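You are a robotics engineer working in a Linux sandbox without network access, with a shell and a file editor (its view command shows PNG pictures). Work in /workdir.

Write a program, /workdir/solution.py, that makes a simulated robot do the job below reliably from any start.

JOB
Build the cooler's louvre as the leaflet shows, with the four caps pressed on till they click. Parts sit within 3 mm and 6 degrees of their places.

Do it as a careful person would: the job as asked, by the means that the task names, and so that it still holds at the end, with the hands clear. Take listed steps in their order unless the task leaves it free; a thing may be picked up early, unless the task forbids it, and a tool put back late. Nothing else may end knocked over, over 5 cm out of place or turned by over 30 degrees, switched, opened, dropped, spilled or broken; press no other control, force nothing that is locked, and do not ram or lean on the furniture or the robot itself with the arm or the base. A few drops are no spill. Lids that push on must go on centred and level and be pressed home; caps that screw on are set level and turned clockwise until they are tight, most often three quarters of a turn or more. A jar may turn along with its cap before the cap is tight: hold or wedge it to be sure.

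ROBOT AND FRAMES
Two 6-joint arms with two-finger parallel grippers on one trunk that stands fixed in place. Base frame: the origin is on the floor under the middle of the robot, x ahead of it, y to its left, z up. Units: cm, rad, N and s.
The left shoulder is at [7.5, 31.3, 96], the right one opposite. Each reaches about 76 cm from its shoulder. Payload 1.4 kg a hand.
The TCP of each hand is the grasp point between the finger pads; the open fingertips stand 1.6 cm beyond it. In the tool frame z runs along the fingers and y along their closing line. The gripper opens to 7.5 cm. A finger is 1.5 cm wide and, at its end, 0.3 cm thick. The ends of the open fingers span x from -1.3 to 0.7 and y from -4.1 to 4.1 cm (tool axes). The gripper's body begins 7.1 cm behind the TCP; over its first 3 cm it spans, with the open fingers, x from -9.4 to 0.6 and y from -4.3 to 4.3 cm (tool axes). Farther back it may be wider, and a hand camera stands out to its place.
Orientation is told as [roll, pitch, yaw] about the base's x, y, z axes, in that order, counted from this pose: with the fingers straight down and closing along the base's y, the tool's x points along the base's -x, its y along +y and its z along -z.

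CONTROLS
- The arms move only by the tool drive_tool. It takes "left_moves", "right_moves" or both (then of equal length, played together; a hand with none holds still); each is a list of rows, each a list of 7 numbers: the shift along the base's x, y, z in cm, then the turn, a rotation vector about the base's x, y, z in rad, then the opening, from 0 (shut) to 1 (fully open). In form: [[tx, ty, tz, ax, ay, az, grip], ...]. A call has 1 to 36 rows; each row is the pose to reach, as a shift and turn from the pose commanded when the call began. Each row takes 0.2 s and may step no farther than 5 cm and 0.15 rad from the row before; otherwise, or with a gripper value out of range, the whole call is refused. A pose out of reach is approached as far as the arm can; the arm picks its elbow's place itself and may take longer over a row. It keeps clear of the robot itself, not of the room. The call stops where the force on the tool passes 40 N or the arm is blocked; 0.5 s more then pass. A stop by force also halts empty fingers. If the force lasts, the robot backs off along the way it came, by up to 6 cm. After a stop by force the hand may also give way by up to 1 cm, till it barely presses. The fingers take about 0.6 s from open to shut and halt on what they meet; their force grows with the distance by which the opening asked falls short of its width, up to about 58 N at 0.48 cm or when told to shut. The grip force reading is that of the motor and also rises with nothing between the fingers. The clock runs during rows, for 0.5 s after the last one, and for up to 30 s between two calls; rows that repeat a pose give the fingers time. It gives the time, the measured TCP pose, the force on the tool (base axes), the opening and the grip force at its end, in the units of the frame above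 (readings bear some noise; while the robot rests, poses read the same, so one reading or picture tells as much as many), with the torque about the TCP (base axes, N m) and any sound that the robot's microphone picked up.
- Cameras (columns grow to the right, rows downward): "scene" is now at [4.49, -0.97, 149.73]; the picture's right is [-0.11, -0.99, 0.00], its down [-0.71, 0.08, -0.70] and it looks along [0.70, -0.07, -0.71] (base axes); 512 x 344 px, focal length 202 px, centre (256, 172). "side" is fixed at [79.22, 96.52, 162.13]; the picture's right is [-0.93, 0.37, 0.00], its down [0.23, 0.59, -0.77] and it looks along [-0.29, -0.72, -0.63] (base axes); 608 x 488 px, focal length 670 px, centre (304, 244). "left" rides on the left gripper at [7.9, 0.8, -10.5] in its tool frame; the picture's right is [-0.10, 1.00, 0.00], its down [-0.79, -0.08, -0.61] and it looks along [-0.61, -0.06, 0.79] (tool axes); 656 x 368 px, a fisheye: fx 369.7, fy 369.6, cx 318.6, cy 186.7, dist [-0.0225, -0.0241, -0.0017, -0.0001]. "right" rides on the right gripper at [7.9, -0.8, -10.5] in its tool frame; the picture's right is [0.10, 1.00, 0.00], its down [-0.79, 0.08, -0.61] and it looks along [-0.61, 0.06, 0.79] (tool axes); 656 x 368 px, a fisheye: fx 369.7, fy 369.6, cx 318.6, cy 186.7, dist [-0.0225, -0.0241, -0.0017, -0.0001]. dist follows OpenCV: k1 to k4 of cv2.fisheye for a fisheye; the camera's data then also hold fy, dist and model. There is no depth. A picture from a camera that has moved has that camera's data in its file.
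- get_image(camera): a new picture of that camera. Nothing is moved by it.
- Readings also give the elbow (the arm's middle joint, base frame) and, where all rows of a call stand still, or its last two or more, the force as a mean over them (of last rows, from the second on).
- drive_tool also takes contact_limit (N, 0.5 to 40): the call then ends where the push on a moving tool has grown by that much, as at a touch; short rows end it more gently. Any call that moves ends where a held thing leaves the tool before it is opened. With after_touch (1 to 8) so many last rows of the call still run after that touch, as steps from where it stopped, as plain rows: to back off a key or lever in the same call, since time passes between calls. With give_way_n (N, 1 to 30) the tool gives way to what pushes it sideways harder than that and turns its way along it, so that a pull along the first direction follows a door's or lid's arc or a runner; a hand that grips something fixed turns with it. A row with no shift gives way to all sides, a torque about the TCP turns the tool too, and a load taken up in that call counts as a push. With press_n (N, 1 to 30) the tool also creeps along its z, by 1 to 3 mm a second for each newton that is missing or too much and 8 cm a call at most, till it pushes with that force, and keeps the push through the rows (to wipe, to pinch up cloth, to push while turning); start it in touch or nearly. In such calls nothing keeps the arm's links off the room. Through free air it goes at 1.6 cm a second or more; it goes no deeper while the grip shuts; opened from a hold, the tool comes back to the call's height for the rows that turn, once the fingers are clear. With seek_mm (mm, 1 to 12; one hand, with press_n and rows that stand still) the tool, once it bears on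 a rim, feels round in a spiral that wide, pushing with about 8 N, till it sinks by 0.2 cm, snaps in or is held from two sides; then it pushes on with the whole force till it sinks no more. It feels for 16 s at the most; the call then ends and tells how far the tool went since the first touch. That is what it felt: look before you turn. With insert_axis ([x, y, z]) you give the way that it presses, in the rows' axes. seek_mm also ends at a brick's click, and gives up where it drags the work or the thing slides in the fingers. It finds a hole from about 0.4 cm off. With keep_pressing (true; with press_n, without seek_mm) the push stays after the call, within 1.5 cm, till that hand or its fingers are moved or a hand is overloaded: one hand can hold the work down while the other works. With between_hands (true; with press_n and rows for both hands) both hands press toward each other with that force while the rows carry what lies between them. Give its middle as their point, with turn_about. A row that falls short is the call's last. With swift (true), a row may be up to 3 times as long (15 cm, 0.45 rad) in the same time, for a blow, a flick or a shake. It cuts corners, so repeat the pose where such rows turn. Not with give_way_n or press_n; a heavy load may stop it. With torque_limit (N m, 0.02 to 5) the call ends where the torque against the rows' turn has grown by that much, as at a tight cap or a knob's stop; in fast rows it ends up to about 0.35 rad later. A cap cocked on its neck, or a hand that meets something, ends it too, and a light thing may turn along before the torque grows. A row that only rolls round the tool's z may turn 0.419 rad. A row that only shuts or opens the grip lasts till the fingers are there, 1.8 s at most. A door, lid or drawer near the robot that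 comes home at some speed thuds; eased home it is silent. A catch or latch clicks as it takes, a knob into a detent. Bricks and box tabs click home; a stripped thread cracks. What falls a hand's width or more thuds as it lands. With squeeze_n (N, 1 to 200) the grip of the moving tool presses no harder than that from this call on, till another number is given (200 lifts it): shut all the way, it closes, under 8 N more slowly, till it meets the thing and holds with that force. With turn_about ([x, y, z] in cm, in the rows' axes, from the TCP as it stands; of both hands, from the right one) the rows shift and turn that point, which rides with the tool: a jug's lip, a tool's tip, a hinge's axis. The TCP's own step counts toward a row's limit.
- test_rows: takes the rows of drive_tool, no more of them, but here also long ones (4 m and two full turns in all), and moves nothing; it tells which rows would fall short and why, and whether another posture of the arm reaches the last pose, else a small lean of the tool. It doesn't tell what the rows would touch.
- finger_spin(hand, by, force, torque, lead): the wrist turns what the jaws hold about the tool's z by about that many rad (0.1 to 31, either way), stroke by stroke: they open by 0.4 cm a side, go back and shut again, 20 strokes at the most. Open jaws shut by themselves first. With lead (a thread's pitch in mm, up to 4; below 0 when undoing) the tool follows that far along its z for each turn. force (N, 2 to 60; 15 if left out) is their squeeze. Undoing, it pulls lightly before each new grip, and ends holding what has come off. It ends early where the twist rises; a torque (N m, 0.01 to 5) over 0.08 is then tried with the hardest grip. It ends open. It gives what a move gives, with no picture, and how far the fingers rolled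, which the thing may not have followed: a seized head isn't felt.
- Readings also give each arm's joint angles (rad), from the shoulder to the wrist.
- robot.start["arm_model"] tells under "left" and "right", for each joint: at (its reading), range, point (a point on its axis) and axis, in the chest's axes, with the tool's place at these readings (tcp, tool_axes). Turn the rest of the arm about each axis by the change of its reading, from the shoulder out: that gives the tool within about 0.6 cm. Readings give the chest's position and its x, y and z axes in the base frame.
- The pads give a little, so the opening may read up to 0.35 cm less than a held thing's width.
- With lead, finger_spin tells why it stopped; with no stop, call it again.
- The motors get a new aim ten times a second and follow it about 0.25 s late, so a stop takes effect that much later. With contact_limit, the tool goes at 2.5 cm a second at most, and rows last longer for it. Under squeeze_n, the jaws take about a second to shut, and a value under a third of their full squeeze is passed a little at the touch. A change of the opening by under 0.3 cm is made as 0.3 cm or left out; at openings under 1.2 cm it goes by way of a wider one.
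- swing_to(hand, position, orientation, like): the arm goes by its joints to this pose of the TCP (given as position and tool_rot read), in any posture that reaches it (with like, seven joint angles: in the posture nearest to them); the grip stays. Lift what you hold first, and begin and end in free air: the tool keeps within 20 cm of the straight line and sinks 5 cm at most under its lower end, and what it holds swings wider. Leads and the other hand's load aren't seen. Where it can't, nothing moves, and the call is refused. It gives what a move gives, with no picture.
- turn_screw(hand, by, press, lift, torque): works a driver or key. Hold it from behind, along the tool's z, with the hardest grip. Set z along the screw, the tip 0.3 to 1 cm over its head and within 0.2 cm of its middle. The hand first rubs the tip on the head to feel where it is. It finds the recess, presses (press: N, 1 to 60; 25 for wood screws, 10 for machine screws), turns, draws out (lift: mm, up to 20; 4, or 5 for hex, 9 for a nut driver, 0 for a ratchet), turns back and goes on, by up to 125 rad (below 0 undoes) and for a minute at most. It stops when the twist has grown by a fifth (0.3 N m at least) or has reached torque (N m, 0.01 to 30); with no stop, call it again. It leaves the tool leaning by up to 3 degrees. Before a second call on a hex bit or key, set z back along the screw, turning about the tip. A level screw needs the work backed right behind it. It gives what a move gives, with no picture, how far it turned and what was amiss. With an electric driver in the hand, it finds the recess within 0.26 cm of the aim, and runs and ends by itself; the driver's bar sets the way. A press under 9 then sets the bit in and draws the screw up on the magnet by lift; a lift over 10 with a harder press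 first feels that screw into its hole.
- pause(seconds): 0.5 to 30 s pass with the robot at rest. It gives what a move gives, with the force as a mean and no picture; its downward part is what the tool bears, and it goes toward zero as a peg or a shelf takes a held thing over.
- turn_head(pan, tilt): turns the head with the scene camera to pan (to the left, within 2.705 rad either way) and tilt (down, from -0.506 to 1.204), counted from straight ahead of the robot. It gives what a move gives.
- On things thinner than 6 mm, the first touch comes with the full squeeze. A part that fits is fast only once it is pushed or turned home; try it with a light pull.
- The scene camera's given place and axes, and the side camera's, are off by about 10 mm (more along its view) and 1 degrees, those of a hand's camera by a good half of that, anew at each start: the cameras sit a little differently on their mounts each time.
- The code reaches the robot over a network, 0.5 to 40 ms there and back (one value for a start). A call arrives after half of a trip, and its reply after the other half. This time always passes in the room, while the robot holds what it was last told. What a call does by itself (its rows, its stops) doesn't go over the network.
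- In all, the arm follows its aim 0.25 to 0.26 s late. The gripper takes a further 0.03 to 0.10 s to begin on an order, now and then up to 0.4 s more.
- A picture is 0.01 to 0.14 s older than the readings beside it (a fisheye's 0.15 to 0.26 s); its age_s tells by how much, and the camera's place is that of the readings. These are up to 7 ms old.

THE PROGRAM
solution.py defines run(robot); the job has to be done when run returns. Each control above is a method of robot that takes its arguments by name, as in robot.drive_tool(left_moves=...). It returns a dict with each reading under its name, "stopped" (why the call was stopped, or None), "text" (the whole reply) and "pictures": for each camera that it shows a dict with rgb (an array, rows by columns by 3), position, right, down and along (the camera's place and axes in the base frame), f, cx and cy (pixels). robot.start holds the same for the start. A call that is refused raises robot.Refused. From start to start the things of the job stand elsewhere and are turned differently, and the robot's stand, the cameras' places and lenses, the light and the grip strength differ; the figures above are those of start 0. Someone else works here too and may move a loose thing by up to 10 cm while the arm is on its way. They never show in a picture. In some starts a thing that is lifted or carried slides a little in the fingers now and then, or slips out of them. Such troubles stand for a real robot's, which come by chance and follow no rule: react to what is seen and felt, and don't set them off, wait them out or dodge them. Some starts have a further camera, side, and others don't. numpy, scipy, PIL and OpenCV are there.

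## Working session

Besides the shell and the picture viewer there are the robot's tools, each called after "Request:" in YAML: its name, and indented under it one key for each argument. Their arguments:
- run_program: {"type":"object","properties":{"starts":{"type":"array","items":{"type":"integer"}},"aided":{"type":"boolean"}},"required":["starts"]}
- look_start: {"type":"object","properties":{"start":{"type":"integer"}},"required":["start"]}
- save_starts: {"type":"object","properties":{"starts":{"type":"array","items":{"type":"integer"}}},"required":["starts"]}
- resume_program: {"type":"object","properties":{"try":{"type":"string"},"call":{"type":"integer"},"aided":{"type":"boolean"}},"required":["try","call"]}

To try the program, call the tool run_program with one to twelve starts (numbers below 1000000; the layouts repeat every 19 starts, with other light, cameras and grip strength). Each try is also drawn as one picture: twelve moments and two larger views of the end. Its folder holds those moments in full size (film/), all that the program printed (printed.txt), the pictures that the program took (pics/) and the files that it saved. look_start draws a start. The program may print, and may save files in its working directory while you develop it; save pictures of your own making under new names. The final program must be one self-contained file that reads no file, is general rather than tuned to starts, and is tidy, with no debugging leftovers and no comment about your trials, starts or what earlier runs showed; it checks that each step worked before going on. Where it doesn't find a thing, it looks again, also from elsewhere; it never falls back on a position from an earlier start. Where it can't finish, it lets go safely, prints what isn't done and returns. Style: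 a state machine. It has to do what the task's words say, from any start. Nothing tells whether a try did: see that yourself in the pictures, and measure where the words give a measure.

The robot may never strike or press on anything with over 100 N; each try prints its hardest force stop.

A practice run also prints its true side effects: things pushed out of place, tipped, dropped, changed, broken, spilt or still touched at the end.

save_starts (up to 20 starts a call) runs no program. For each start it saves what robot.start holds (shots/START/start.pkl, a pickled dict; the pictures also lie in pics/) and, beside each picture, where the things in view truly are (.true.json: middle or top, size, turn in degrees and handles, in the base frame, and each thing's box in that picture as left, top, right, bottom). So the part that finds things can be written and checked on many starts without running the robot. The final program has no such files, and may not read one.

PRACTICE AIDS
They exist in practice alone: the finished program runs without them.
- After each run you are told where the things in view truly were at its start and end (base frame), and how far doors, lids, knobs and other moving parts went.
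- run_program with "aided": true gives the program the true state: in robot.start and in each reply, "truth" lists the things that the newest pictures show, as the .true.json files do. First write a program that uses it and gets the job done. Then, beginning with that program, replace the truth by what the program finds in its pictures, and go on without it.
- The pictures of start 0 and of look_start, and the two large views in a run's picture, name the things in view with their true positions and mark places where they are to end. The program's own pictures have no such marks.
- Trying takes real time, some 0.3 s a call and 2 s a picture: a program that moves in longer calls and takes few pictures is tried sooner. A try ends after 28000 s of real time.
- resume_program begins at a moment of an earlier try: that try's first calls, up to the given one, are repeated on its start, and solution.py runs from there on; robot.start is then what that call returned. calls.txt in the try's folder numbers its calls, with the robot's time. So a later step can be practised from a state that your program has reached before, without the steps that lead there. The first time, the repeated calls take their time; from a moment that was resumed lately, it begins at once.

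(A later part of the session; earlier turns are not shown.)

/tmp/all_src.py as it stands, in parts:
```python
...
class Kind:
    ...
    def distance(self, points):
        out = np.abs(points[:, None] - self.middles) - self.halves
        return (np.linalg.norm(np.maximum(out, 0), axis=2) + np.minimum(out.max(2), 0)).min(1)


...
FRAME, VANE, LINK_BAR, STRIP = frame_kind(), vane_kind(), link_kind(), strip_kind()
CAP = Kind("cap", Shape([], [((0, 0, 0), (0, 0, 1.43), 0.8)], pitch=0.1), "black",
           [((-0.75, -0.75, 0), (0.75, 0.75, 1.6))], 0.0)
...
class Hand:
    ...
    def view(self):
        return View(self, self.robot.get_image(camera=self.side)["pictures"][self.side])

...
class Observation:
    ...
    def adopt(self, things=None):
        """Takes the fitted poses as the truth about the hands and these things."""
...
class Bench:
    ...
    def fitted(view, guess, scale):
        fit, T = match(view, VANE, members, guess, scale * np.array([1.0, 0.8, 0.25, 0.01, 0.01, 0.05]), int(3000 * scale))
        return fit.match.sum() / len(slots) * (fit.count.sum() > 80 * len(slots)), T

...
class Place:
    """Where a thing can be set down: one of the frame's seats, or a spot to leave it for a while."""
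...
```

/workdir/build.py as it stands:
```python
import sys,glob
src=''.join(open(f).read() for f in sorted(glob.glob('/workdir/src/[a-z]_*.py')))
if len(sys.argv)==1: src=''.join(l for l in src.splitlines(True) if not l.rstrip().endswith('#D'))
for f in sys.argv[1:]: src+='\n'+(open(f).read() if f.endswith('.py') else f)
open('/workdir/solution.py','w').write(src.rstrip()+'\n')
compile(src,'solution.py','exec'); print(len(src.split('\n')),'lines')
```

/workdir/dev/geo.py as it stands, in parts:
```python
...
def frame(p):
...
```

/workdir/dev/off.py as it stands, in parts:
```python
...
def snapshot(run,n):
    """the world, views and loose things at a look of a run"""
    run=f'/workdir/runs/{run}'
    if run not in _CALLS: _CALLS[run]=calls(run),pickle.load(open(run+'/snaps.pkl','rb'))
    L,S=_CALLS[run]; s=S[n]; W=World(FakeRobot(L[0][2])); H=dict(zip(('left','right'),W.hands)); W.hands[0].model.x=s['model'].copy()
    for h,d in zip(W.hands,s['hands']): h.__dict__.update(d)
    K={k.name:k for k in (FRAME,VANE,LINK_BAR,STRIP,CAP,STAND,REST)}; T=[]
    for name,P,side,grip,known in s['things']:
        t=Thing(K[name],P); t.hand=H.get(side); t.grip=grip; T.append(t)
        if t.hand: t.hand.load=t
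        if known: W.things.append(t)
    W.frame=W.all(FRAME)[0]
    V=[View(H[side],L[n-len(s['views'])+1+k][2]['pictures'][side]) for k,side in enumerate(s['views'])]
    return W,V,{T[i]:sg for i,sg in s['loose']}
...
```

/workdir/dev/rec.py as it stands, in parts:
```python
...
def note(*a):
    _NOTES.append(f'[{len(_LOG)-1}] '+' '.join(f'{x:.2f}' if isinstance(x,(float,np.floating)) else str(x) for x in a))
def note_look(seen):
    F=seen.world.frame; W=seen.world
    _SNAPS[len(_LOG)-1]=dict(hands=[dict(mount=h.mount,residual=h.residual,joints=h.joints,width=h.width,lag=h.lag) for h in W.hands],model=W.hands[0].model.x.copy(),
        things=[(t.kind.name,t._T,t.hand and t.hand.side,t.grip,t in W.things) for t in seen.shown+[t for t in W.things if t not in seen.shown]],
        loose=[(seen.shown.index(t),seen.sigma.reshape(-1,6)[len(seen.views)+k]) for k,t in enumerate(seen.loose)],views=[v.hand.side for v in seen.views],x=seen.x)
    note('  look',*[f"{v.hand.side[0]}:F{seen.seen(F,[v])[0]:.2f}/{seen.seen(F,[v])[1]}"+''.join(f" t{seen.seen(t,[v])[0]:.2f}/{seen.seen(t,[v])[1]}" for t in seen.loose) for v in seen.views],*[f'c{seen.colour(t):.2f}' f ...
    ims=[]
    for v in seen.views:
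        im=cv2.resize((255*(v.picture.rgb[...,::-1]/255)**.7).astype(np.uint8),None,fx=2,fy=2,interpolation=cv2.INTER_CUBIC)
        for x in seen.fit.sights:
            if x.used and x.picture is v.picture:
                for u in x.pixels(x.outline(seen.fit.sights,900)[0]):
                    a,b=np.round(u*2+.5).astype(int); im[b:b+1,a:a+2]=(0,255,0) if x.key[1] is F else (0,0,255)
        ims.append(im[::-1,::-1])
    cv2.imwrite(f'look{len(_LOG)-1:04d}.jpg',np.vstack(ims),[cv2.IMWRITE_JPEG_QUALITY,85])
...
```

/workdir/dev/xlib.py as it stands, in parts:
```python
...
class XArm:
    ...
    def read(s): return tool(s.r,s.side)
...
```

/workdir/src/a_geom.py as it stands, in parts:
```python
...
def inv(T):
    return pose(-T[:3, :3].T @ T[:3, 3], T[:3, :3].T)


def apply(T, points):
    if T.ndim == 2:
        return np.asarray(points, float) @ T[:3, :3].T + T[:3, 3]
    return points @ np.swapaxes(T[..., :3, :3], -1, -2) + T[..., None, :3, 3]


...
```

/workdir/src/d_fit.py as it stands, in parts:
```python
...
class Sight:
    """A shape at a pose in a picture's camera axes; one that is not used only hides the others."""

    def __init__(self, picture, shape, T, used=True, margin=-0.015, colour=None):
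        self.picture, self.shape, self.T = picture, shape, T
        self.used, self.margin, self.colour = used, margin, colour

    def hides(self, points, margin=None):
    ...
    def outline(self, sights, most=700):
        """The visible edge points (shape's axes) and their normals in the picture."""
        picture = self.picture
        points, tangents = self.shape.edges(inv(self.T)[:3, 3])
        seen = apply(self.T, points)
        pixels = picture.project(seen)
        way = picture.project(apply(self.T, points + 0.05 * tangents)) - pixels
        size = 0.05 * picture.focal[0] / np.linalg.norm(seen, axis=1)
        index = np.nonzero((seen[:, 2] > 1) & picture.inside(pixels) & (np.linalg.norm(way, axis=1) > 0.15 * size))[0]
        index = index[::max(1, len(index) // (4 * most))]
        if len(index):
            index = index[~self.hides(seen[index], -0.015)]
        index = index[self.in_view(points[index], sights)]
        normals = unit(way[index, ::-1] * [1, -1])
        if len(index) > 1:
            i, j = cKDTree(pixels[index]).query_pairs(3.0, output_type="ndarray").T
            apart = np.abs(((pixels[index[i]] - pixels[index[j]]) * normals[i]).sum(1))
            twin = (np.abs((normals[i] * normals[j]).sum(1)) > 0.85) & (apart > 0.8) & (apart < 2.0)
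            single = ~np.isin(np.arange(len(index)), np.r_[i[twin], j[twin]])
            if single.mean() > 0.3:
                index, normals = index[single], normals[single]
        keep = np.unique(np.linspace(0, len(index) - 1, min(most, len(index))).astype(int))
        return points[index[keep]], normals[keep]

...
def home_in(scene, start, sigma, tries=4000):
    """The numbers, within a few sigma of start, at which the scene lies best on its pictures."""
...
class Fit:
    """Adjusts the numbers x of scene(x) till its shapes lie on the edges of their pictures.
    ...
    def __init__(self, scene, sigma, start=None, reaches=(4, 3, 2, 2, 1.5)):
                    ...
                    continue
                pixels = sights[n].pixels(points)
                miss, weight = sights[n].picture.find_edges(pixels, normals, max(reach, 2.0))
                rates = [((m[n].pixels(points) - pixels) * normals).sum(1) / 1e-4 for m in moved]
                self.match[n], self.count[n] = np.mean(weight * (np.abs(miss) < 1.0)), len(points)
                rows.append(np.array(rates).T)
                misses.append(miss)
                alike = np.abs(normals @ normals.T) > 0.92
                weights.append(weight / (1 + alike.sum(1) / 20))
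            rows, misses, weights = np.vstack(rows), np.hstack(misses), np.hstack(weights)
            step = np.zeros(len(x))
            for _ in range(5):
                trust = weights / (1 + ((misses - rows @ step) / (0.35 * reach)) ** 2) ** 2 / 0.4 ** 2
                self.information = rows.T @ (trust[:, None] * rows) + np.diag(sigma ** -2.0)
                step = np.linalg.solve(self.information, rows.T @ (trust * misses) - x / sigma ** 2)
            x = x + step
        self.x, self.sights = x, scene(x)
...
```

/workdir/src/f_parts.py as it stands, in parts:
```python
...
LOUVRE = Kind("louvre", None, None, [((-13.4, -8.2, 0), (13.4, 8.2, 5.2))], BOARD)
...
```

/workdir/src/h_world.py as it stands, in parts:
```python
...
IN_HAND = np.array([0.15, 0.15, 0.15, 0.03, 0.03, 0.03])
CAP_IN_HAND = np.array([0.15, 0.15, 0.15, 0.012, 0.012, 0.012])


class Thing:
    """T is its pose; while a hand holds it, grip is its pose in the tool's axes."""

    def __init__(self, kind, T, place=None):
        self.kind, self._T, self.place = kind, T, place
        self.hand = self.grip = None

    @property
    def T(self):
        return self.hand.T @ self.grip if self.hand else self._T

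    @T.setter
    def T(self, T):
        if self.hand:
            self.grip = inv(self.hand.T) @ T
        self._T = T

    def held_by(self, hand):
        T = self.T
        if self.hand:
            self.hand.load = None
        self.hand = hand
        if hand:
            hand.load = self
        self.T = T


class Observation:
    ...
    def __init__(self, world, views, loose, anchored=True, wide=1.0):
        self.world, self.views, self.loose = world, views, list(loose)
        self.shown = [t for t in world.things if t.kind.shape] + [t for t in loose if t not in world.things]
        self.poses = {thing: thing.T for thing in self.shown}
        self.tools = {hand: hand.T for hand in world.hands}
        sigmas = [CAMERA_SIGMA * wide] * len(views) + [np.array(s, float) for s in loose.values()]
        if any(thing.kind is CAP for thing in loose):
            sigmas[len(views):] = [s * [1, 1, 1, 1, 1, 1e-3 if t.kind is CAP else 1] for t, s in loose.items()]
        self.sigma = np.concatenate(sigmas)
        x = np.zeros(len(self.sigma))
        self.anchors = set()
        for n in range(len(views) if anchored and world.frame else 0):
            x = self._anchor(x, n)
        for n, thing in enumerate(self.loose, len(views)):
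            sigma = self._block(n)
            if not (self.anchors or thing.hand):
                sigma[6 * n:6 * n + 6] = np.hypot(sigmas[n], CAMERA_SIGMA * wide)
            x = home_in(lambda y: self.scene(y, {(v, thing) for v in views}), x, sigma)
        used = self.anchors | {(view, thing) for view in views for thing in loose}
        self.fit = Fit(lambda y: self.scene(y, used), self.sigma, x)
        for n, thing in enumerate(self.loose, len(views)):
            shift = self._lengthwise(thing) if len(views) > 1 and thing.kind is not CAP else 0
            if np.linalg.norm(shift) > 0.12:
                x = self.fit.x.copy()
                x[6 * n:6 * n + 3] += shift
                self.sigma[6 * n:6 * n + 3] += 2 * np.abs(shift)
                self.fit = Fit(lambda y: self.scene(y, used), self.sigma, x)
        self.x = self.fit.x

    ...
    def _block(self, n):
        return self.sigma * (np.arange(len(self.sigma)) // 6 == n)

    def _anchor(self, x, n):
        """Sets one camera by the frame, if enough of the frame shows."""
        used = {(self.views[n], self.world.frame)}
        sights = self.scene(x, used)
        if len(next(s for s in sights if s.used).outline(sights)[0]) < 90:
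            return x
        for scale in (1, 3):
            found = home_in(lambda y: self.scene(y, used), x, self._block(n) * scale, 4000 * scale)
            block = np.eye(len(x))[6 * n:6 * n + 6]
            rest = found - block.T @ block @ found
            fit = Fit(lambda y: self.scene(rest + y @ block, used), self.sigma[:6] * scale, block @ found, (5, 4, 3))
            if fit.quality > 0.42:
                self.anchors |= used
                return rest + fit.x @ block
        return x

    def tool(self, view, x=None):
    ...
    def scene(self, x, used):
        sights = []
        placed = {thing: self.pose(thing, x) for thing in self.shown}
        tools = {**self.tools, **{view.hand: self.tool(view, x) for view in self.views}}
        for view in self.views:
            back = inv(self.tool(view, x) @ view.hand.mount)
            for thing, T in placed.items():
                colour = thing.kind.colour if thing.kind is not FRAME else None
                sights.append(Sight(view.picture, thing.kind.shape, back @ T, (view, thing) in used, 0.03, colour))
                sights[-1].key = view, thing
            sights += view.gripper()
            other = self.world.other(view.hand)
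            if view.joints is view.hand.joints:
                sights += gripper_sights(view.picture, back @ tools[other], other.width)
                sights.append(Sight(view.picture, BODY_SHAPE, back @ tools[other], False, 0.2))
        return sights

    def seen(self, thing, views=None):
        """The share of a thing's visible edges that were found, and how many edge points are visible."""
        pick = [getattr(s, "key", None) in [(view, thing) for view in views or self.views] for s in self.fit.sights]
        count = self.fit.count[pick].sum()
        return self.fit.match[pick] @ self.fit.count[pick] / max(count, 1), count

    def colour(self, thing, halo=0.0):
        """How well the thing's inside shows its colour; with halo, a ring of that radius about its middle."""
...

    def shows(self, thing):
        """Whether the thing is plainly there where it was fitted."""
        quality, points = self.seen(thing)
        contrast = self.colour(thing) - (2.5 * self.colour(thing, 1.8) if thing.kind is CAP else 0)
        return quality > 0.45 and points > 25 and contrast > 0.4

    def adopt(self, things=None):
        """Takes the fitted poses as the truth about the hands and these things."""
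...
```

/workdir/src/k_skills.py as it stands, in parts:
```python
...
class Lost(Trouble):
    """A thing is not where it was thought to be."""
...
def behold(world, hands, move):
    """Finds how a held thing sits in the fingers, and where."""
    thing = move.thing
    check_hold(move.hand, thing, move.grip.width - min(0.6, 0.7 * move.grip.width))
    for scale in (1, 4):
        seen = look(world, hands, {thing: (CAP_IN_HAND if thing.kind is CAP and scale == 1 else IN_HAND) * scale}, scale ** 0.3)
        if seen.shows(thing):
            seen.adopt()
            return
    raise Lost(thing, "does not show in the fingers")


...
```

View /tmp/m.png

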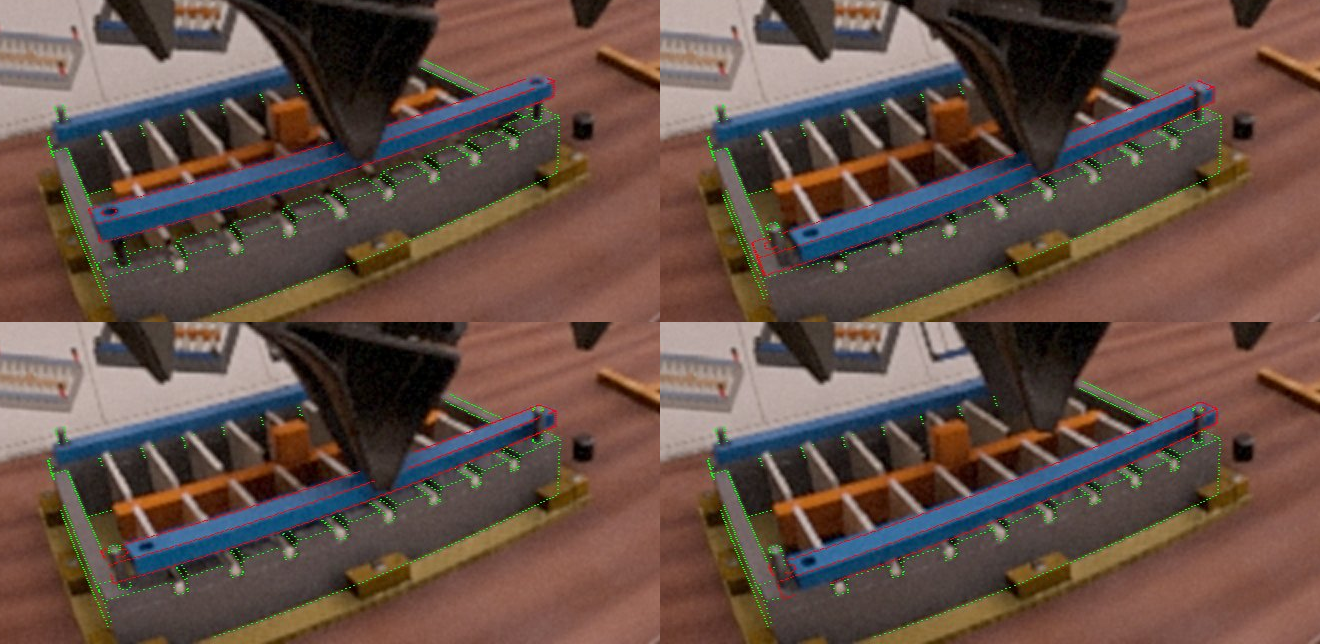

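```bash
cd /workdir && python3 - <<'E'
import re
def sub(f,a,b,n=1):
    s=open(f).read(); assert s.count(a)>=1,(f,a); open(f,'w').write(s.replace(a,b) if n==0 else s.replace(a,b,n))
f='src/d_fit.py'
sub(f,'''    def __init__(self, picture, shape, T, used=True, margin=-0.015, colour=None):
        self.picture, self.shape, self.T = picture, shape, T
        self.used, self.margin, self.colour = used, margin, colour
''','''    def __init__(self, picture, shape, T, used=True, margin=-0.015, colour=None, weight=1.0):
        self.picture, self.shape, self.T = picture, shape, T
        self.used, self.margin, self.colour, self.weight = used, margin, colour, weight
''')
sub(f,'''        picture = self.picture
        points, tangents = self.shape.edges''','''        picture, most = self.picture, int(most * self.weight)
        points, tangents = self.shape.edges''')
sub(f,"weights.append(weight / (1 + alike.sum(1) / 20))","weights.append(weight * sights[n].weight ** 2 / (1 + alike.sum(1) / 20))")
f='src/h_world.py'
sub(f,'''CAP_IN_HAND = np.array([0.15, 0.15, 0.15, 0.012, 0.012, 0.012])
''','''CAP_IN_HAND = np.array([0.15, 0.15, 0.15, 0.012, 0.012, 0.012])
LANDMARK = {FRAME: 1.0, VANE: 0.2, LINK_BAR: 0.3, STRIP: 0.5, CAP: 0.3}       # how far a seated part is trusted
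''')
sub(f,'''    def held_by(self, hand):''','''    @property
    def seated(self):
        return getattr(self.place, "seat", False)

    def held_by(self, hand):''')
sub(f,'''        self.poses = {thing: thing.T for thing in self.shown}
''','''        self.poses = {thing: thing.T for thing in self.shown}
        self.landmarks = [t for t in self.shown if t is world.frame or t.seated and t not in loose]
''')
sub(f,'''        """Sets one camera by the frame, if enough of the frame shows."""
        used = {(self.views[n], self.world.frame)}
        sights = self.scene(x, used)
        if len(next(s for s in sights if s.used).outline(sights)[0]) < 90:
            return x
        for scale in (1, 3):
            found = home_in(lambda y: self.scene(y, used), x, self._block(n) * scale, 4000 * scale)
            block = np.eye(len(x))[6 * n:6 * n + 6]
            rest = found - block.T @ block @ found
            fit = Fit(lambda y: self.scene(rest + y @ block, used), self.sigma[:6] * scale, block @ found, (5, 4, 3))
            if fit.quality > 0.42:
                self.anchors |= used
                return rest + fit.x @ block
        return x
''','''        """Sets one camera by the frame and what sits in it, if enough of them shows."""
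        used = {(self.views[n], thing) for thing in self.landmarks}
        sights = self.scene(x, used)
        if sum(len(sight.outline(sights)[0]) for sight in sights if sight.used) < 90:
            return x
        block = np.eye(len(x))[6 * n:6 * n + 6]
        rest, best = x - block.T @ block @ x, None
        for scale in (1, 3):
            found = home_in(lambda y: self.scene(y, used), x, self._block(n) * scale, 4000 * scale)
            fit = Fit(lambda y: self.scene(rest + y @ block, used), self.sigma[:6] * scale, block @ found, (5, 4, 3))
            best = max(fit, best or fit, key=lambda fit: fit.quality)
            if best.quality > 0.58:
                break
        if best.quality < 0.42:
            return x
        self.anchors |= used
        return rest + best.x @ block
''')
sub(f,'''                colour = thing.kind.colour if thing.kind is not FRAME else None
                sights.append(Sight(view.picture, thing.kind.shape, back @ T, (view, thing) in used, 0.03, colour))
''','''                look = (None, LANDMARK[thing.kind]) if thing in self.landmarks else (thing.kind.colour, 1.0)
                sights.append(Sight(view.picture, thing.kind.shape, back @ T, (view, thing) in used, 0.03, *look))
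''')
sub(f,'''    def shows(self, thing):
        """Whether the thing is plainly there where it was fitted."""
        quality, points = self.seen(thing)
        contrast = self.colour(thing) - (2.5 * self.colour(thing, 1.8) if thing.kind is CAP else 0)
        return quality > 0.45 and points > 25 and contrast > 0.4
''','''    def shows(self, thing):
        """Whether the thing is plainly there where it was fitted; in the frame's shade, colours tell little."""
        quality, points = self.seen(thing)
        contrast = self.colour(thing) - (2.5 * self.colour(thing, 1.8) if thing.kind is CAP else 0)
        shaded = thing.hand or LOUVRE.distance(apply(inv(self.world.frame.T), thing.T[None, :3, 3]))[0] < 0.5
        return points > 25 and (quality > 0.45 and contrast > 0.4 or quality > 0.55 and shaded)
''')
f='dev/rec.py'
sub(f,'''{seen.seen(F,[v])[1]}"+''','''{seen.seen(F,[v])[1]} L{_lq(seen,v)}"+''')
sub(f,'''def note_look(seen):''','''def _lq(seen,v):
    q=[seen.seen(t,[v]) for t in seen.landmarks[1:]]; n=sum(c for a,c in q)
    return f'{sum(a*c for a,c in q)/max(n,1):.2f}/{n}'
def note_look(seen):''')
sub(f,"t.grip,t in W.things)","t.grip,t in W.things,t.seated)")
f='dev/off.py'
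sub(f,"for name,P,side,grip,known in s['things']:\n        t=Thing(K[name],P);","for name,P,side,grip,known,seated in s['things']:\n        t=Thing(K[name],P,Place(K[name],P,True) if seated else None);")
E
python3 build.py dev/rec.py && python3 -c "import solution"; cat dev/replay.py
```

```text
1980 lines
"""replay.py RUN [solution]: runs a solution against a run's recorded replies"""
import sys,os,shutil
sys.path.insert(0,'/workdir/dev')
from data import calls
run=f'/workdir/runs/{sys.argv[1]}'; L=calls(run)
class R:
    class Refused(Exception): pass
    start=L[0][2]; n=0
    def __getattr__(s,name):
        def f(**kw):
            R.n+=1; e=L[R.n]; assert e[0]==name,(R.n,e[0],name)
            if 'refused' in e[2]: raise R.Refused(e[2]['refused'])
            return e[2]
        return f
d=f'/tmp/replay_{sys.argv[1]}'; os.makedirs(d,exist_ok=True); os.chdir(d)
f=sys.argv[2] if len(sys.argv)>2 else '/workdir/solution.py'
g={}; exec(compile(open(f).read(),f,'exec'),g); g['run'](R())
if not os.path.exists(run+'/snaps.pkl'): shutil.copy('snaps.pkl',run)
```

```bash
cd /workdir && python3 - <<'E'
def sub(f,a,b,n=1):
    s=open(f).read(); assert s.count(a)>=1,(f,a); open(f,'w').write(s.replace(a,b) if n==0 else s.replace(a,b,n))
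sub('src/k_skills.py','''    raise Lost(thing, "does not show in the fingers")
''','''    note("NOT SHOWN")  #D
    seen.adopt([])
''')
E
python3 build.py dev/rec.py && python3 -c "import solution"
```

```text
1981 lines
```

Request:
run_program:
  starts: [60,65,66,50,71,72,73,57]

```text
start 60: the program ran to its end; ended at 877 s after 403 calls; force stops 0; side effects: none; picture: runs/016_start60/film.png
truly, at the start (base frame, cm): vane middle [58.4, 26.7, 76.4], turned -127.0 degrees; vane middle [56.8, 24.4, 76.4], turned -127.0 degrees; vane middle [55.1, 22.2, 76.4], turned -127.0 degrees; vane middle [53.4, 19.9, 76.4], turned -127.0 degrees; vane middle [51.8, 17.7, 76.4], turned -127.0 degrees; vane middle [50.1, 15.4, 76.4], turned -127.0 degrees; vane middle [48.4, 13.2, 76.4], turned -127.0 degrees; vane middle [46.8, 10.9, 76.4], turned -127.0 degrees; link bar middle [40.6, -56.8, 76.2], turned 70.0 degrees; keeper strip middle [51.1, -47.7, 75.8], turned -104.0 degrees; keeper strip middle [56.3, -49.0, 75.8], turned -104.0 degrees; press cap middle [45.7, -36.4, 74.9], turned -20.0 degrees; press cap middle [40.4, -13.2, 74.9], turned 58.0 degrees; press cap middle [36.2, -43.5, 74.9], turned -163.0 degrees; press cap middle [64.0, -39.3, 74.9], turned 88.0 degrees; louvre frame middle [55.1, -16.4, 77.7], turned -97.0 degrees
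truly, at the end (base frame, cm): vane middle [54.8, -17.9, 77.1], turned -97.0 degrees; vane middle [54.5, -20.6, 77.1], turned -97.0 degrees; vane middle [54.2, -23.4, 77.1], turned -97.0 degrees; vane middle [54.0, -26.2, 77.1], turned -97.0 degrees; vane middle [51.4, 17.3, 76.4], turned -126.0 degrees; vane middle [49.8, 15.0, 76.4], turned -126.0 degrees; vane middle [48.2, 12.7, 76.4], turned -126.0 degrees; vane middle [46.5, 10.5, 76.4], turned -126.0 degrees; link bar middle [40.6, -56.8, 76.2], turned 70.0 degrees; keeper strip middle [51.1, -47.7, 75.8], turned -104.0 degrees; keeper strip middle [56.3, -49.0, 75.8], turned -104.0 degrees; press cap middle [45.7, -36.4, 74.9], turned -20.0 degrees; press cap middle [40.4, -13.2, 74.9], turned 58.0 degrees; press cap middle [36.2, -43.5, 74.9], turned -163.0 degrees; strip rest middle [53.7, -48.4, 74.7], turned -104.0 degrees; vane stand middle [52.2, 18.4, 74.8], turned -126.0 degrees
Trying again: the vane is not where it was.
Trying again: the vane is not where it was.
Trying again: the vane is not where it was.
Trying again: the vane is not where it was.
No vane that a hand can bring to its seat was found.
Not done: 4 x vane, 1 x link bar, 2 x keeper strip, 4 x cap

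start 65: the program ran to its end; ended at 1187 s after 533 calls; force stops 0; side effects: none; picture: runs/016_start65/film.png
truly, at the start (base frame, cm): vane middle [58.2, 46.3, 77.1], turned -104.0 degrees; vane middle [57.6, 43.6, 77.1], turned -104.0 degrees; vane middle [56.9, 40.9, 77.1], turned -104.0 degrees; vane middle [56.2, 38.1, 77.1], turned -104.0 degrees; vane middle [55.5, 35.4, 77.1], turned -104.0 degrees; vane middle [54.8, 32.7, 77.1], turned -104.0 degrees; vane middle [54.2, 30.0, 77.1], turned -104.0 degrees; vane middle [53.5, 27.3, 77.1], turned -104.0 degrees; link bar middle [44.8, -27.0, 76.9], turned 116.0 degrees; keeper strip middle [52.6, -23.7, 76.5], turned -82.0 degrees; keeper strip middle [57.9, -23.0, 76.5], turned -82.0 degrees; press cap middle [68.1, -27.1, 75.6], turned -3.0 degrees; press cap middle [40.7, -14.1, 75.6], turned -78.0 degrees; press cap middle [72.5, -19.5, 75.6], turned -79.0 degrees; press cap middle [65.8, -12.3, 75.6], turned -35.0 degrees; strip rest middle [55.2, -23.4, 75.4], turned -82.0 degrees
truly, at the end (base frame, cm): vane middle [51.6, 15.8, 77.9], turned -84.0 degrees; vane middle [51.9, 13.1, 77.9], turned -84.0 degrees; vane middle [52.2, 10.3, 77.9], turned -84.0 degrees; vane middle [52.5, 7.5, 77.9], turned -84.0 degrees; vane middle [52.8, 4.7, 77.9], turned -84.0 degrees; vane middle [53.1, 1.9, 77.9], turned -84.0 degrees; vane middle [53.4, -0.9, 77.9], turned -84.0 degrees; vane middle [53.6, -3.7, 77.9], turned -84.0 degrees; link bar middle [52.7, 6.1, 79.3], turned 96.0 degrees; keeper strip middle [60.1, 6.9, 79.9], turned -84.0 degrees; keeper strip middle [45.1, 5.3, 79.9], turned -84.0 degrees; press cap middle [43.9, 17.5, 81.3], turned 46.0 degrees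; press cap middle [58.8, 19.1, 81.3], turned -34.0 degrees; press cap middle [46.5, -6.8, 81.3], turned -65.0 degrees; press cap middle [61.4, -5.2, 81.3], turned -35.0 degrees; vane stand middle [55.6, 36.1, 75.6], turned -103.0 degrees
Trying again: the vane does not sit in its seat.
The louvre is built.

start 66: the program ran to its end; ended at 1302 s after 832 calls; force stops 0; side effects: louvre cap is still touched; picture: runs/016_start66/film.png
truly, at the start (base frame, cm): vane middle [51.6, 50.7, 75.8], turned -89.0 degrees; vane middle [51.7, 47.9, 75.8], turned -89.0 degrees; vane middle [51.7, 45.1, 75.8], turned -89.0 degrees; vane middle [51.8, 42.3, 75.8], turned -89.0 degrees; vane middle [51.8, 39.5, 75.8], turned -89.0 degrees; vane middle [51.8, 36.7, 75.8], turned -89.0 degrees; vane middle [51.9, 33.9, 75.8], turned -89.0 degrees; vane middle [51.9, 31.1, 75.8], turned -89.0 degrees; link bar middle [40.3, -22.4, 75.6], turned -76.0 degrees; keeper strip middle [51.0, -27.3, 75.2], turned -86.0 degrees; keeper strip middle [56.3, -26.9, 75.2], turned -86.0 degrees; press cap middle [42.0, 6.9, 74.3], turned 93.0 degrees; press cap middle [66.0, -38.3, 74.3], turned -68.0 degrees; press cap middle [65.5, -23.7, 74.3], turned -140.0 degrees; press cap middle [40.2, -37.7, 74.3], turned -91.0 degrees; strip rest middle [53.6, -27.1, 74.1], turned -86.0 degrees
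truly, at the end (base frame, cm): vane middle [53.6, 15.8, 76.5], turned -92.0 degrees; vane middle [53.5, 13.0, 76.5], turned -92.0 degrees; vane middle [53.4, 10.2, 76.5], turned -92.0 degrees; vane middle [53.3, 7.4, 76.5], turned -92.0 degrees; vane middle [53.2, 4.6, 76.5], turned -92.0 degrees; vane middle [53.1, 1.8, 76.5], turned -92.0 degrees; vane middle [52.9, -3.8, 76.5], turned -92.0 degrees; vane middle [53.0, -0.9, 76.5], turned -92.0 degrees; link bar middle [53.3, 6.1, 77.9], turned -92.0 degrees; keeper strip middle [60.8, 5.8, 78.6], turned -92.0 degrees; keeper strip middle [45.8, 6.4, 78.6], turned 88.0 degrees; press cap middle [41.8, 7.1, 77.7], turned 96.0 degrees; press cap middle [66.0, -38.3, 74.3], turned -68.0 degrees; press cap middle [65.5, -23.7, 74.3], turned -140.0 degrees; press cap middle [40.2, -37.7, 74.3], turned -91.0 degrees; louvre frame middle [53.3, 6.0, 77.1], turned -92.0 degrees
Trying again: the vane does not sit in its seat.
Trying again: the fingers missed the keeper strip.
Trying again: the cap does not go in.
Not done: 4 x cap

start 50: the program did not end by itself; ended at 33 s after 18 calls; force stops 0; side effects: none; picture: runs/016_start50/film.png
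truly, at the start (base frame, cm): vane middle [55.5, 42.6, 76.7], turned -93.0 degrees; vane middle [55.4, 39.8, 76.7], turned -93.0 degrees; vane middle [55.2, 37.0, 76.7], turned -93.0 degrees; vane middle [55.1, 34.2, 76.7], turned -93.0 degrees; vane middle [54.9, 31.4, 76.7], turned -93.0 degrees; vane middle [54.8, 28.6, 76.7], turned -93.0 degrees; vane middle [54.6, 25.8, 76.7], turned -93.0 degrees; vane middle [54.5, 23.0, 76.7], turned -93.0 degrees; link bar middle [40.3, -37.8, 76.5], turned -94.0 degrees; keeper strip middle [46.8, -37.3, 76.1], turned -105.0 degrees; keeper strip middle [52.1, -38.7, 76.1], turned -105.0 degrees; press cap middle [68.5, -19.9, 75.2], turned -128.0 degrees; press cap middle [47.9, -20.3, 75.2], turned 39.0 degrees; press cap middle [65.3, -15.0, 75.2], turned -144.0 degrees; press cap middle [60.3, -51.7, 75.2], turned 154.0 degrees; strip rest middle [49.5, -38.0, 75.0], turned -105.0 degrees
truly, at the end (base frame, cm): vane middle [55.5, 42.6, 76.7], turned -93.0 degrees; vane middle [55.4, 39.8, 76.7], turned -93.0 degrees; vane middle [55.2, 37.0, 76.7], turned -93.0 degrees; vane middle [55.1, 34.2, 76.7], turned -93.0 degrees; vane middle [54.9, 31.4, 76.7], turned -93.0 degrees; vane middle [54.8, 28.6, 76.7], turned -93.0 degrees; vane middle [54.6, 25.8, 76.7], turned -93.0 degrees; vane middle [54.5, 23.0, 76.7], turned -93.0 degrees; link bar middle [40.3, -37.8, 76.5], turned -94.0 degrees; keeper strip middle [46.8, -37.3, 76.1], turned -105.0 degrees; keeper strip middle [52.1, -38.7, 76.1], turned -105.0 degrees; press cap middle [68.5, -19.9, 75.2], turned -128.0 degrees; press cap middle [47.9, -20.3, 75.2], turned 39.0 degrees; press cap middle [65.3, -15.0, 75.2], turned -144.0 degrees; press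 cap middle [60.3, -51.7, 75.2], turned 154.0 degrees; strip rest middle [49.5, -38.0, 75.0], turned -105.0 degrees

start 71: the program ran to its end; ended at 1622 s after 684 calls; force stops 0; side effects: none; picture: runs/016_start71/film.png
truly, at the start (base frame, cm): vane middle [43.4, 44.7, 75.9], turned -76.0 degrees; vane middle [44.1, 42.0, 75.9], turned -76.0 degrees; vane middle [44.8, 39.3, 75.9], turned -76.0 degrees; vane middle [45.4, 36.6, 75.9], turned -76.0 degrees; vane middle [46.1, 33.8, 75.9], turned -76.0 degrees; vane middle [46.8, 31.1, 75.9], turned -76.0 degrees; vane middle [47.4, 28.4, 75.9], turned -76.0 degrees; vane middle [48.1, 25.7, 75.9], turned -76.0 degrees; link bar middle [38.4, 9.3, 75.7], turned -76.0 degrees; keeper strip middle [51.2, -29.2, 75.3], turned -89.0 degrees; keeper strip middle [56.6, -29.1, 75.3], turned -89.0 degrees; press cap middle [62.3, -18.7, 74.4], turned 15.0 degrees; press cap middle [39.7, -11.4, 74.4], turned -5.0 degrees; press cap middle [45.1, -34.1, 74.4], turned 157.0 degrees; press cap middle [71.2, -43.0, 74.4], turned -34.0 degrees; strip rest middle [53.9, -29.2, 74.2], turned -89.0 degrees
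truly, at the end (base frame, cm): vane middle [52.7, 1.4, 76.6], turned -91.0 degrees; vane middle [52.7, -4.2, 76.6], turned -91.0 degrees; vane middle [52.6, -7.0, 76.6], turned -91.0 degrees; vane middle [52.7, -1.4, 76.6], turned -91.0 degrees; vane middle [52.8, 4.2, 76.6], turned -91.0 degrees; vane middle [52.8, 7.0, 76.6], turned -91.0 degrees; vane middle [52.8, 9.8, 76.6], turned -91.0 degrees; vane middle [52.9, 12.6, 76.6], turned -91.0 degrees; link bar middle [52.8, 2.8, 78.0], turned -91.0 degrees; keeper strip middle [60.3, 2.8, 78.7], turned -91.0 degrees; keeper strip middle [45.3, 3.0, 78.7], turned -91.0 degrees; press cap middle [45.5, 15.1, 80.0], turned 77.0 degrees; press cap middle [60.5, 14.9, 80.0], turned 28.0 degrees; press cap middle [60.1, -9.5, 80.0], turned 173.0 degrees; press cap middle [45.1, -9.3, 80.0], turned -9.0 degrees; vane stand middle [45.9, 34.2, 74.3], turned -75.0 degrees
The louvre is built.

start 72: the program ran to its end; ended at 1100 s after 511 calls; force stops 0; side effects: none; picture: runs/016_start72/film.png
truly, at the start (base frame, cm): vane middle [53.5, 38.6, 77.2], turned -82.0 degrees; vane middle [53.9, 35.9, 77.2], turned -82.0 degrees; vane middle [54.3, 33.1, 77.2], turned -82.0 degrees; vane middle [54.7, 30.3, 77.2], turned -82.0 degrees; vane middle [55.1, 27.6, 77.2], turned -82.0 degrees; vane middle [55.5, 24.8, 77.2], turned -82.0 degrees; vane middle [55.9, 22.0, 77.2], turned -82.0 degrees; vane middle [56.3, 19.2, 77.2], turned -82.0 degrees; link bar middle [40.4, -26.7, 77.0], turned 76.0 degrees; keeper strip middle [46.3, -33.3, 76.6], turned -92.0 degrees; keeper strip middle [51.7, -33.5, 76.6], turned -92.0 degrees; press cap middle [69.1, -18.6, 75.7], turned 96.0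 degrees; press cap middle [40.9, -3.8, 75.7], turned 171.0 degrees; press cap middle [61.8, -21.6, 75.7], turned 53.0 degrees; press cap middle [67.4, -34.6, 75.7], turned -93.0 degrees; strip rest middle [49.0, -33.4, 75.5], turned -92.0 degrees
truly, at the end (base frame, cm): vane middle [55.7, -8.4, 78.0], turned -93.0 degrees; vane middle [55.6, -11.2, 78.0], turned -93.0 degrees; vane middle [55.9, -5.7, 78.0], turned -93.0 degrees; vane middle [56.1, -2.9, 78.0], turned -93.0 degrees; vane middle [56.2, -0.1, 78.0], turned -93.0 degrees; vane middle [56.3, 2.7, 78.0], turned -93.0 degrees; vane middle [56.5, 5.5, 78.0], turned -93.0 degrees; vane middle [56.6, 8.3, 78.0], turned -93.0 degrees; link bar middle [56.2, -1.4, 79.4], turned 87.0 degrees; keeper strip middle [63.6, -1.9, 80.0], turned -93.0 degrees; keeper strip middle [48.7, -1.0, 80.0], turned 87.0 degrees; press cap middle [48.1, -13.3, 81.3], turned 95.0 degrees; press cap middle [64.3, 10.4, 81.3], turned -154.0 degrees; press cap middle [49.3, 11.1, 81.3], turned 83.0 degrees; press cap middle [63.1, -14.0, 81.3], turned -82.0 degrees; strip rest middle [49.0, -33.4, 75.5], turned -92.0 degrees
The louvre is built.

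start 73: the program ran to its end; ended at 1350 s after 583 calls; force stops 0; side effects: none; picture: runs/016_start73/film.png
truly, at the start (base frame, cm): vane middle [56.1, 38.4, 77.1], turned -113.0 degrees; vane middle [55.0, 35.8, 77.1], turned -113.0 degrees; vane middle [53.9, 33.2, 77.1], turned -113.0 degrees; vane middle [52.8, 30.6, 77.1], turned -113.0 degrees; vane middle [51.7, 28.1, 77.1], turned -113.0 degrees; vane middle [50.6, 25.5, 77.1], turned -113.0 degrees; vane middle [49.5, 22.9, 77.1], turned -113.0 degrees; vane middle [48.4, 20.3, 77.1], turned -113.0 degrees; link bar middle [39.0, -29.7, 76.9], turned 86.0 degrees; keeper strip middle [52.9, -37.4, 76.5], turned -82.0 degrees; keeper strip middle [58.3, -36.7, 76.5], turned -82.0 degrees; press cap middle [69.7, -36.0, 75.6], turned -88.0 degrees; press cap middle [68.6, -30.8, 75.6], turned 46.0 degrees; press cap middle [45.6, -22.3, 75.6], turned 172.0 degrees; press cap middle [72.7, -19.8, 75.6], turned -109.0 degrees; strip rest middle [55.6, -37.1, 75.4], turned -82.0 degrees
truly, at the end (base frame, cm): vane middle [56.1, 5.2, 77.9], turned -93.0 degrees; vane middle [55.9, 2.4, 77.9], turned -93.0 degrees; vane middle [55.7, -0.4, 77.9], turned -93.0 degrees; vane middle [55.6, -3.2, 77.9], turned -93.0 degrees; vane middle [55.4, -6.0, 77.9], turned -93.0 degrees; vane middle [55.3, -8.8, 77.9], turned -93.0 degrees; vane middle [55.1, -11.6, 77.9], turned -93.0 degrees; vane middle [55.0, -14.4, 77.9], turned -93.0 degrees; link bar middle [55.5, -4.6, 79.3], turned 87.0 degrees; keeper strip middle [63.0, -5.0, 79.9], turned -93.0 degrees; keeper strip middle [48.0, -4.1, 79.9], turned 87.0 degrees; press cap middle [62.3, -17.2, 81.2], turned -73.0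 degrees; press cap middle [48.7, 8.0, 81.2], turned 91.0 degrees; press cap middle [63.7, 7.2, 81.2], turned -163.0 degrees; press cap middle [47.3, -16.3, 81.2], turned -104.0 degrees; vane stand middle [52.0, 28.8, 75.6], turned -112.0 degrees
The louvre is built.

start 57: the program ran to its end; ended at 1483 s after 664 calls; force stops 0; side effects: none; picture: runs/016_start57/film.png
truly, at the start (base frame, cm): vane middle [46.5, 36.9, 76.0], turned -62.0 degrees; vane middle [47.8, 34.4, 76.0], turned -62.0 degrees; vane middle [49.1, 31.9, 76.0], turned -62.0 degrees; vane middle [50.4, 29.5, 76.0], turned -62.0 degrees; vane middle [51.7, 27.0, 76.0], turned -62.0 degrees; vane middle [53.0, 24.5, 76.0], turned -62.0 degrees; vane middle [54.3, 22.0, 76.0], turned -62.0 degrees; vane middle [55.6, 19.6, 76.0], turned -62.0 degrees; link bar middle [40.4, -37.5, 75.8], turned 104.0 degrees; keeper strip middle [53.1, -31.7, 75.4], turned -98.0 degrees; keeper strip middle [58.5, -32.5, 75.4], turned -98.0 degrees; press cap middle [72.0, -31.8, 74.5], turned -5.0 degrees; press cap middle [44.6, -13.7, 74.5], turned -159.0 degrees; strip rest middle [55.8, -32.1, 74.3], turned -98.0 degrees; vane stand middle [51.1, 28.2, 74.4], turned -62.0 degrees
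truly, at the end (base frame, cm): vane middle [55.8, -11.9, 76.8], turned -92.0 degrees; vane middle [55.9, -9.1, 76.8], turned -92.0 degrees; vane middle [56.0, -6.3, 76.8], turned -92.0 degrees; vane middle [56.1, -3.5, 76.8], turned -92.0 degrees; vane middle [56.2, -0.7, 76.8], turned -92.0 degrees; vane middle [56.4, 2.1, 76.8], turned -92.0 degrees; vane middle [56.5, 4.9, 76.8], turned -92.0 degrees; vane middle [56.6, 7.7, 76.8], turned -92.0 degrees; link bar middle [56.2, -2.0, 78.2], turned 88.0 degrees; keeper strip middle [63.7, -2.3, 78.8], turned -92.0 degrees; keeper strip middle [48.8, -1.7, 78.8], turned -92.0 degrees; press cap middle [48.3, -14.0, 80.1], turned 9.0 degrees; press cap middle [64.2, 9.8, 80.1], turned -168.0 degrees; press cap middle [63.3, -14.6, 80.1], turned 100.0 degrees; press cap middle [49.2, 10.4, 80.1], turned 172.0 degrees; vane stand middle [50.8, 28.5, 74.4], turned -62.0 degrees
The louvre is built.
```

```bash
cd /workdir; ls -la runs/016_start50 runs/016_start50/pics | head -30; cat runs/016_start50/printed.txt; tail -3 runs/016_start50/calls.txt; for s in 57 60 65 66 71 72 73; do tail -1 runs/016_start$s/notes.txt; done; free -m
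```

```text
runs/016_start50:
total 1316
drwxr-xr-x  4 agent agent    4096 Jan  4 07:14 .
drwxr-xr-x 56 agent agent    4096 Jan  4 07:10 ..
-rw-r--r--  1 agent agent     355 Jan  1  1970 calls.txt
drwxr-xr-x  2 agent agent    4096 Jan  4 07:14 film
-rw-r--r--  1 agent agent 1224735 Jan  1  1970 film.png
drwxr-xr-x  2 agent agent    4096 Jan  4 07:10 pics
-rw-r--r--  1 agent agent       0 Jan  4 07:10 printed.txt
-rw-r--r--  1 agent agent   95258 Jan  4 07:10 solution.py

runs/016_start50/pics:
total 4076
drwxr-xr-x 2 agent agent   4096 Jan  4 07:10 .
drwxr-xr-x 4 agent agent   4096 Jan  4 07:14 ..
-rw-r--r-- 1 agent agent    275 Jan  1  1970 000_left.json
-rw-r--r-- 1 agent agent 346966 Jan  1  1970 000_left.png
-rw-r--r-- 1 agent agent    275 Jan  1  1970 000_right.json
-rw-r--r-- 1 agent agent 320495 Jan  1  1970 000_right.png
-rw-r--r-- 1 agent agent    195 Jan  1  1970 000_scene.json
-rw-r--r-- 1 agent agent 246967 Jan  1  1970 000_scene.png
-rw-r--r-- 1 agent agent    196 Jan  1  1970 000_side.json
-rw-r--r-- 1 agent agent 464253 Jan  1  1970 000_side.png
-rw-r--r-- 1 agent agent    274 Jan  1  1970 002_left.json
-rw-r--r-- 1 agent agent 343288 Jan  1  1970 002_left.png
-rw-r--r-- 1 agent agent    276 Jan  1  1970 005_left.json
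-rw-r--r-- 1 agent agent 349880 Jan  1  1970 005_left.png
-rw-r--r-- 1 agent agent    275 Jan  1  1970 007_left.json
-rw-r--r-- 1 agent agent 353007 Jan  1  1970 007_left.png
-rw-r--r-- 1 agent agent    274 Jan  1  1970 010_left.json
16 29.2 s drive_tool
17 29.2 s get_image
18 33.4 s drive_tool
[664] cpu 203.71
[403] cpu 87.43
[533] cpu 162.68
[832] cpu 206.25
[684] cpu 188.57
[511] cpu 158.04
[583] cpu 166.49
               total        used        free      shared  buff/cache   available
Mem:            3984         355        3379          13         477        3629
Swap:              0           0           0
```

```bash
cd /workdir && grep -n "TROUBLE" -B5 runs/016_start60/notes.txt | cut -c1-200 | head -30; grep MOVE runs/016_start60/notes.txt | cut -c1-150;  grep -n "TROUBLE" -B5 runs/016_start65/notes.txt | cut -c1-200
```

```text
5-[18] STATE take
6-[20]   look l:F0.81/668 L0.00/0 t0.90/276 c0.55 x [ 0.64  0.03 -0.47  0.05 -0.15 -0.06]
7-[20] take left vane [ 0.35 -0.4  -2.67 -0.    0.01 -0.01]
8-[22] home 2 [0.06 0.08 0.02]
9-[23]   look l:F0.81/579 L0.00/0 t0.81/317 c0.35 x [-0.    0.07 -0.08 -0.01  0.08 -0.01]
10:[23] TROUBLE the vane is not where it was
--
15-[60] STATE take
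16-[62]   look l:F0.78/617 L0.00/0 t0.92/262 c0.52 x [ 0.24  0.06 -0.15 -0.02 -0.01 -0.05]
17-[62] take left vane [ 0.04 -0.1  -2.59 -0.    0.01 -0.01]
18-[64] home 2 [0.04 0.   0.04]
19-[65]   look l:F0.72/512 L0.00/0 t0.80/336 c0.30 x [ 0.07  0.09 -0.11 -0.04 -0.04  0.01]
20:[65] TROUBLE the vane is not where it was
--
25-[102] STATE take
26-[104]   look l:F0.80/688 L0.00/0 t0.91/272 c0.61 x [ 0.12  0.04 -0.09  0.01  0.06 -0.05]
27-[104] take left vane [ 0.05 -0.17 -2.46  0.    0.01 -0.01]
28-[107] home 3 [0.03 0.01 0.09]
29-[108]   look l:F0.80/576 L0.00/0 t0.85/321 c0.37 x [ 0.04  0.06 -0.    0.    0.01 -0.04]
30:[108] TROUBLE the vane is not where it was
--
35-[145] STATE take
36-[147]   look l:F0.73/561 L0.00/0 t0.90/255 c0.49 x [ 0.09  0.11 -0.2  -0.04 -0.   -0.  ]
37-[147] take left vane [-0.02 -0.12 -2.64  0.01  0.01 -0.01]
38-[148] home 1 [0.07 0.01 0.  ]
39-[149]   look l:F0.75/561 L0.00/0 t0.81/344 c0.26 x [-0.05  0.02 -0.06  0.05  0.29 -0.  ]
40:[149] TROUBLE the vane is not where it was
[18] MOVE vane left 3.25 lean 0 tilt 40.00 [46.16 10.68] [55.66 -6.91] True
[60] MOVE vane left 3.47 lean 0 tilt 45.00 [47.66 12.98] [55.34 -9.69] True
[102] MOVE vane left 3.51 lean 0 tilt 35.00 [49.32 15.27] [55.66 -6.91] True
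[145] MOVE vane left 3.73 lean 0 tilt 50.00 [51.02 17.48] [55.34 -9.69] True
[186] MOVE vane left 3.86 lean 0 tilt 40.00 [52.69 19.78] [55.34 -9.69] True
[215] MOVE vane right 0.11 lean 0 tilt 25.00 [55.34 -9.69] [ 53.44 -26.38] True
[239] MOVE vane left 3.93 lean 0 tilt 40.00 [54.44 21.98] [55.34 -9.69] True
[266] MOVE vane right 0.12 lean 0 tilt 25.00 [55.34 -9.69] [ 53.76 -23.6 ] True
[290] MOVE vane left 3.98 lean 0 tilt 40.00 [56.18 24.19] [55.34 -9.69] True
[318] MOVE vane right 0.13 lean 0 tilt 25.00 [55.34 -9.69] [ 54.08 -20.82] True
[344] MOVE vane left 4.03 lean 0 tilt 40.00 [57.81 26.46] [55.34 -9.69] True
[373] MOVE vane right 0.14 lean 0 tilt 25.00 [55.34 -9.69] [ 54.39 -18.03] True
190-[216]   look l:F0.76/643 L0.47/955 t0.91/71 r:F0.79/700 L0.87/976 t0.82/75 c0.45 x [-0.05  0.05  0.05 -0.08 -0.05 -0.11  0.   -0.02  0.01]
191-[216] IN [-0.01  0.1   0.09  0.01 -0.01  0.  ] [1.1 0.1 0.7]
192-[216] STATE release
193-[220]   look l:F0.80/700 L0.44/980 t0.90/311 r:F0.79/700 L0.83/976 t0.67/230 c0.80 x [ 0.04 -0.06 -0.03  0.08 -0.01  0.07  0.45 -0.04  0.01]
194-[220] LEFT vane [ 0.45 -0.04  0.01  0.   -0.12 -0.  ]
195:[220] TROUBLE the vane does not sit in its seat
```

```bash
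cd /workdir && dmesg 2>/dev/null | tail -5; cat /sys/fs/cgroup/memory.events 2>/dev/null; grep -n "missed the" -B12 runs/016_start66/notes.txt | cut -c1-200; awk '/MOVE cap/{f=1} f' runs/016_start66/notes.txt | cut -c1-190 | head -50
```

```text
265-[298] MOVE keeper strip right 5.09 lean -35 tilt 24.18 [ 55.22 -25.79] [62.22  7.89] True
266-[298] STATE take
267-[300]   look r:F0.67/392 L0.47/881 t0.72/393 c1.00 x [-0.1  -0.14 -0.05 -0.12 -0.19 -0.01]
268-[300] take right keeper strip [-0.02 -0.13 -2.71 -0.01  0.01  0.  ]
269-[302] home 2 [0.07 0.04 0.09]
270-[303]   look r:F0.66/200 L0.40/577 t0.77/447 c1.00 x [-0.02 -0.07  0.1  -0.14 -0.08 -0.02]
271-[303] take right keeper strip [-0.06 -0.25 -0.1  -0.    0.   -0.  ]
272-[306] home 3 [0.08 0.05 0.07]
273-[307]   look r:F0.70/217 L0.40/558 t0.72/460 c1.00 x [ 0.01  0.04 -0.09 -0.04  0.04  0.02]
274-[307] take right keeper strip [-0.05 -0.03 -0.09  0.    0.   -0.  ]
275-[308] down [-0.87 -0.2  -0.87 -0.    0.04 -0.01] [-0.8 -0.4  0.2]
276-[309] shut 0.00 40.80 [-0.48 -0.1  -0.45 -0.    0.02 -0.01]
277:[311] TROUBLE the fingers missed the keeper strip
[397] MOVE cap left 1.16 lean 0 tilt 35.00 [43.33  7.39] [61.62 20.07] True
[397] STATE take
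[400]   look l:F0.69/481 L0.52/1302 t0.71/99 c0.99 x [-0.11 -0.02  0.1   0.04 -0.05  0.01]
[400] take left cap [-0.11 -0.02 -2.53  0.    0.01  0.  ]
[403] home 3 [0.03 0.07 0.  ]
[404]   look l:F0.42/345 L0.77/729 t0.64/100 c1.00 x [ 0.07  0.02  0.01 -0.17  0.02  0.  ]
[404] take left cap [-0.15  0.06  0.05  0.    0.    0.  ]
[405] down [-0.05  0.1  -0.05  0.    0.   -0.  ] [ 0.  -0.4  0.1]
[406] shut 1.50 26.30 [-0.01  0.02  0.1   0.   -0.   -0.01]
[407] STATE carry
[408] STOP right None time_s: 897.7
left_position: [41.67, 7.2, 78.59]
left_tool_rot: [-0.044, -0.559, 0.019]
left_wrist_force: [1.1, 0.5, -1.1]
left_torque: [-0.03, 0.03, 
[409] STOP left None time_s: 899.0
left_position: [41.74, 7.31, 78.63]
left_tool_rot: [-0.044, -0.557, 0.023]
left_wrist_force: [-0.5, 0.1, -0.1]
left_torque: [0.04, -0.01
[411]   look l:F0.74/425 L0.51/1184 t0.57/60 r:F0.72/344 L0.69/1925 t0.00/0 c1.00 x [-0.04 -0.05  0.04  0.09  0.12  0.01  0.1  -0.03 -0.07]
[411] STATE set_in
[412] STOP left None time_s: 904.2
left_position: [41.74, 7.31, 78.63]
left_tool_rot: [-0.044, -0.557, 0.023]
left_wrist_force: [0.4, -0.2, 0.0]
left_torque: [0.0, -0.02, 
[413] STOP left None time_s: 905.1
left_position: [41.74, 7.31, 78.63]
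left_tool_rot: [-0.044, -0.557, 0.023]
left_wrist_force: [-0.6, -0.5, -0.6]
left_torque: [-0.02, -0.
[414] STOP left None time_s: 906.0
left_position: [41.74, 7.31, 78.63]
left_tool_rot: [-0.044, -0.557, 0.023]
left_wrist_force: [0.7, -0.1, -1.0]
left_torque: [0.02, -0.03
[415] STOP left None time_s: 906.9
left_position: [41.74, 7.31, 78.63]
left_tool_rot: [-0.044, -0.557, 0.023]
left_wrist_force: [0.7, 0.3, -0.5]
left_torque: [0.02, -0.04,
[416] STOP left None time_s: 907.8
left_position: [41.74, 7.31, 78.63]
left_tool_rot: [-0.044, -0.557, 0.023]
left_wrist_force: [-0.4, 0.0, -1.0]
left_torque: [0.01, -0.03
[417] STOP left None time_s: 908.6
left_position: [41.74, 7.31, 78.63]
left_tool_rot: [-0.044, -0.557, 0.023]
```

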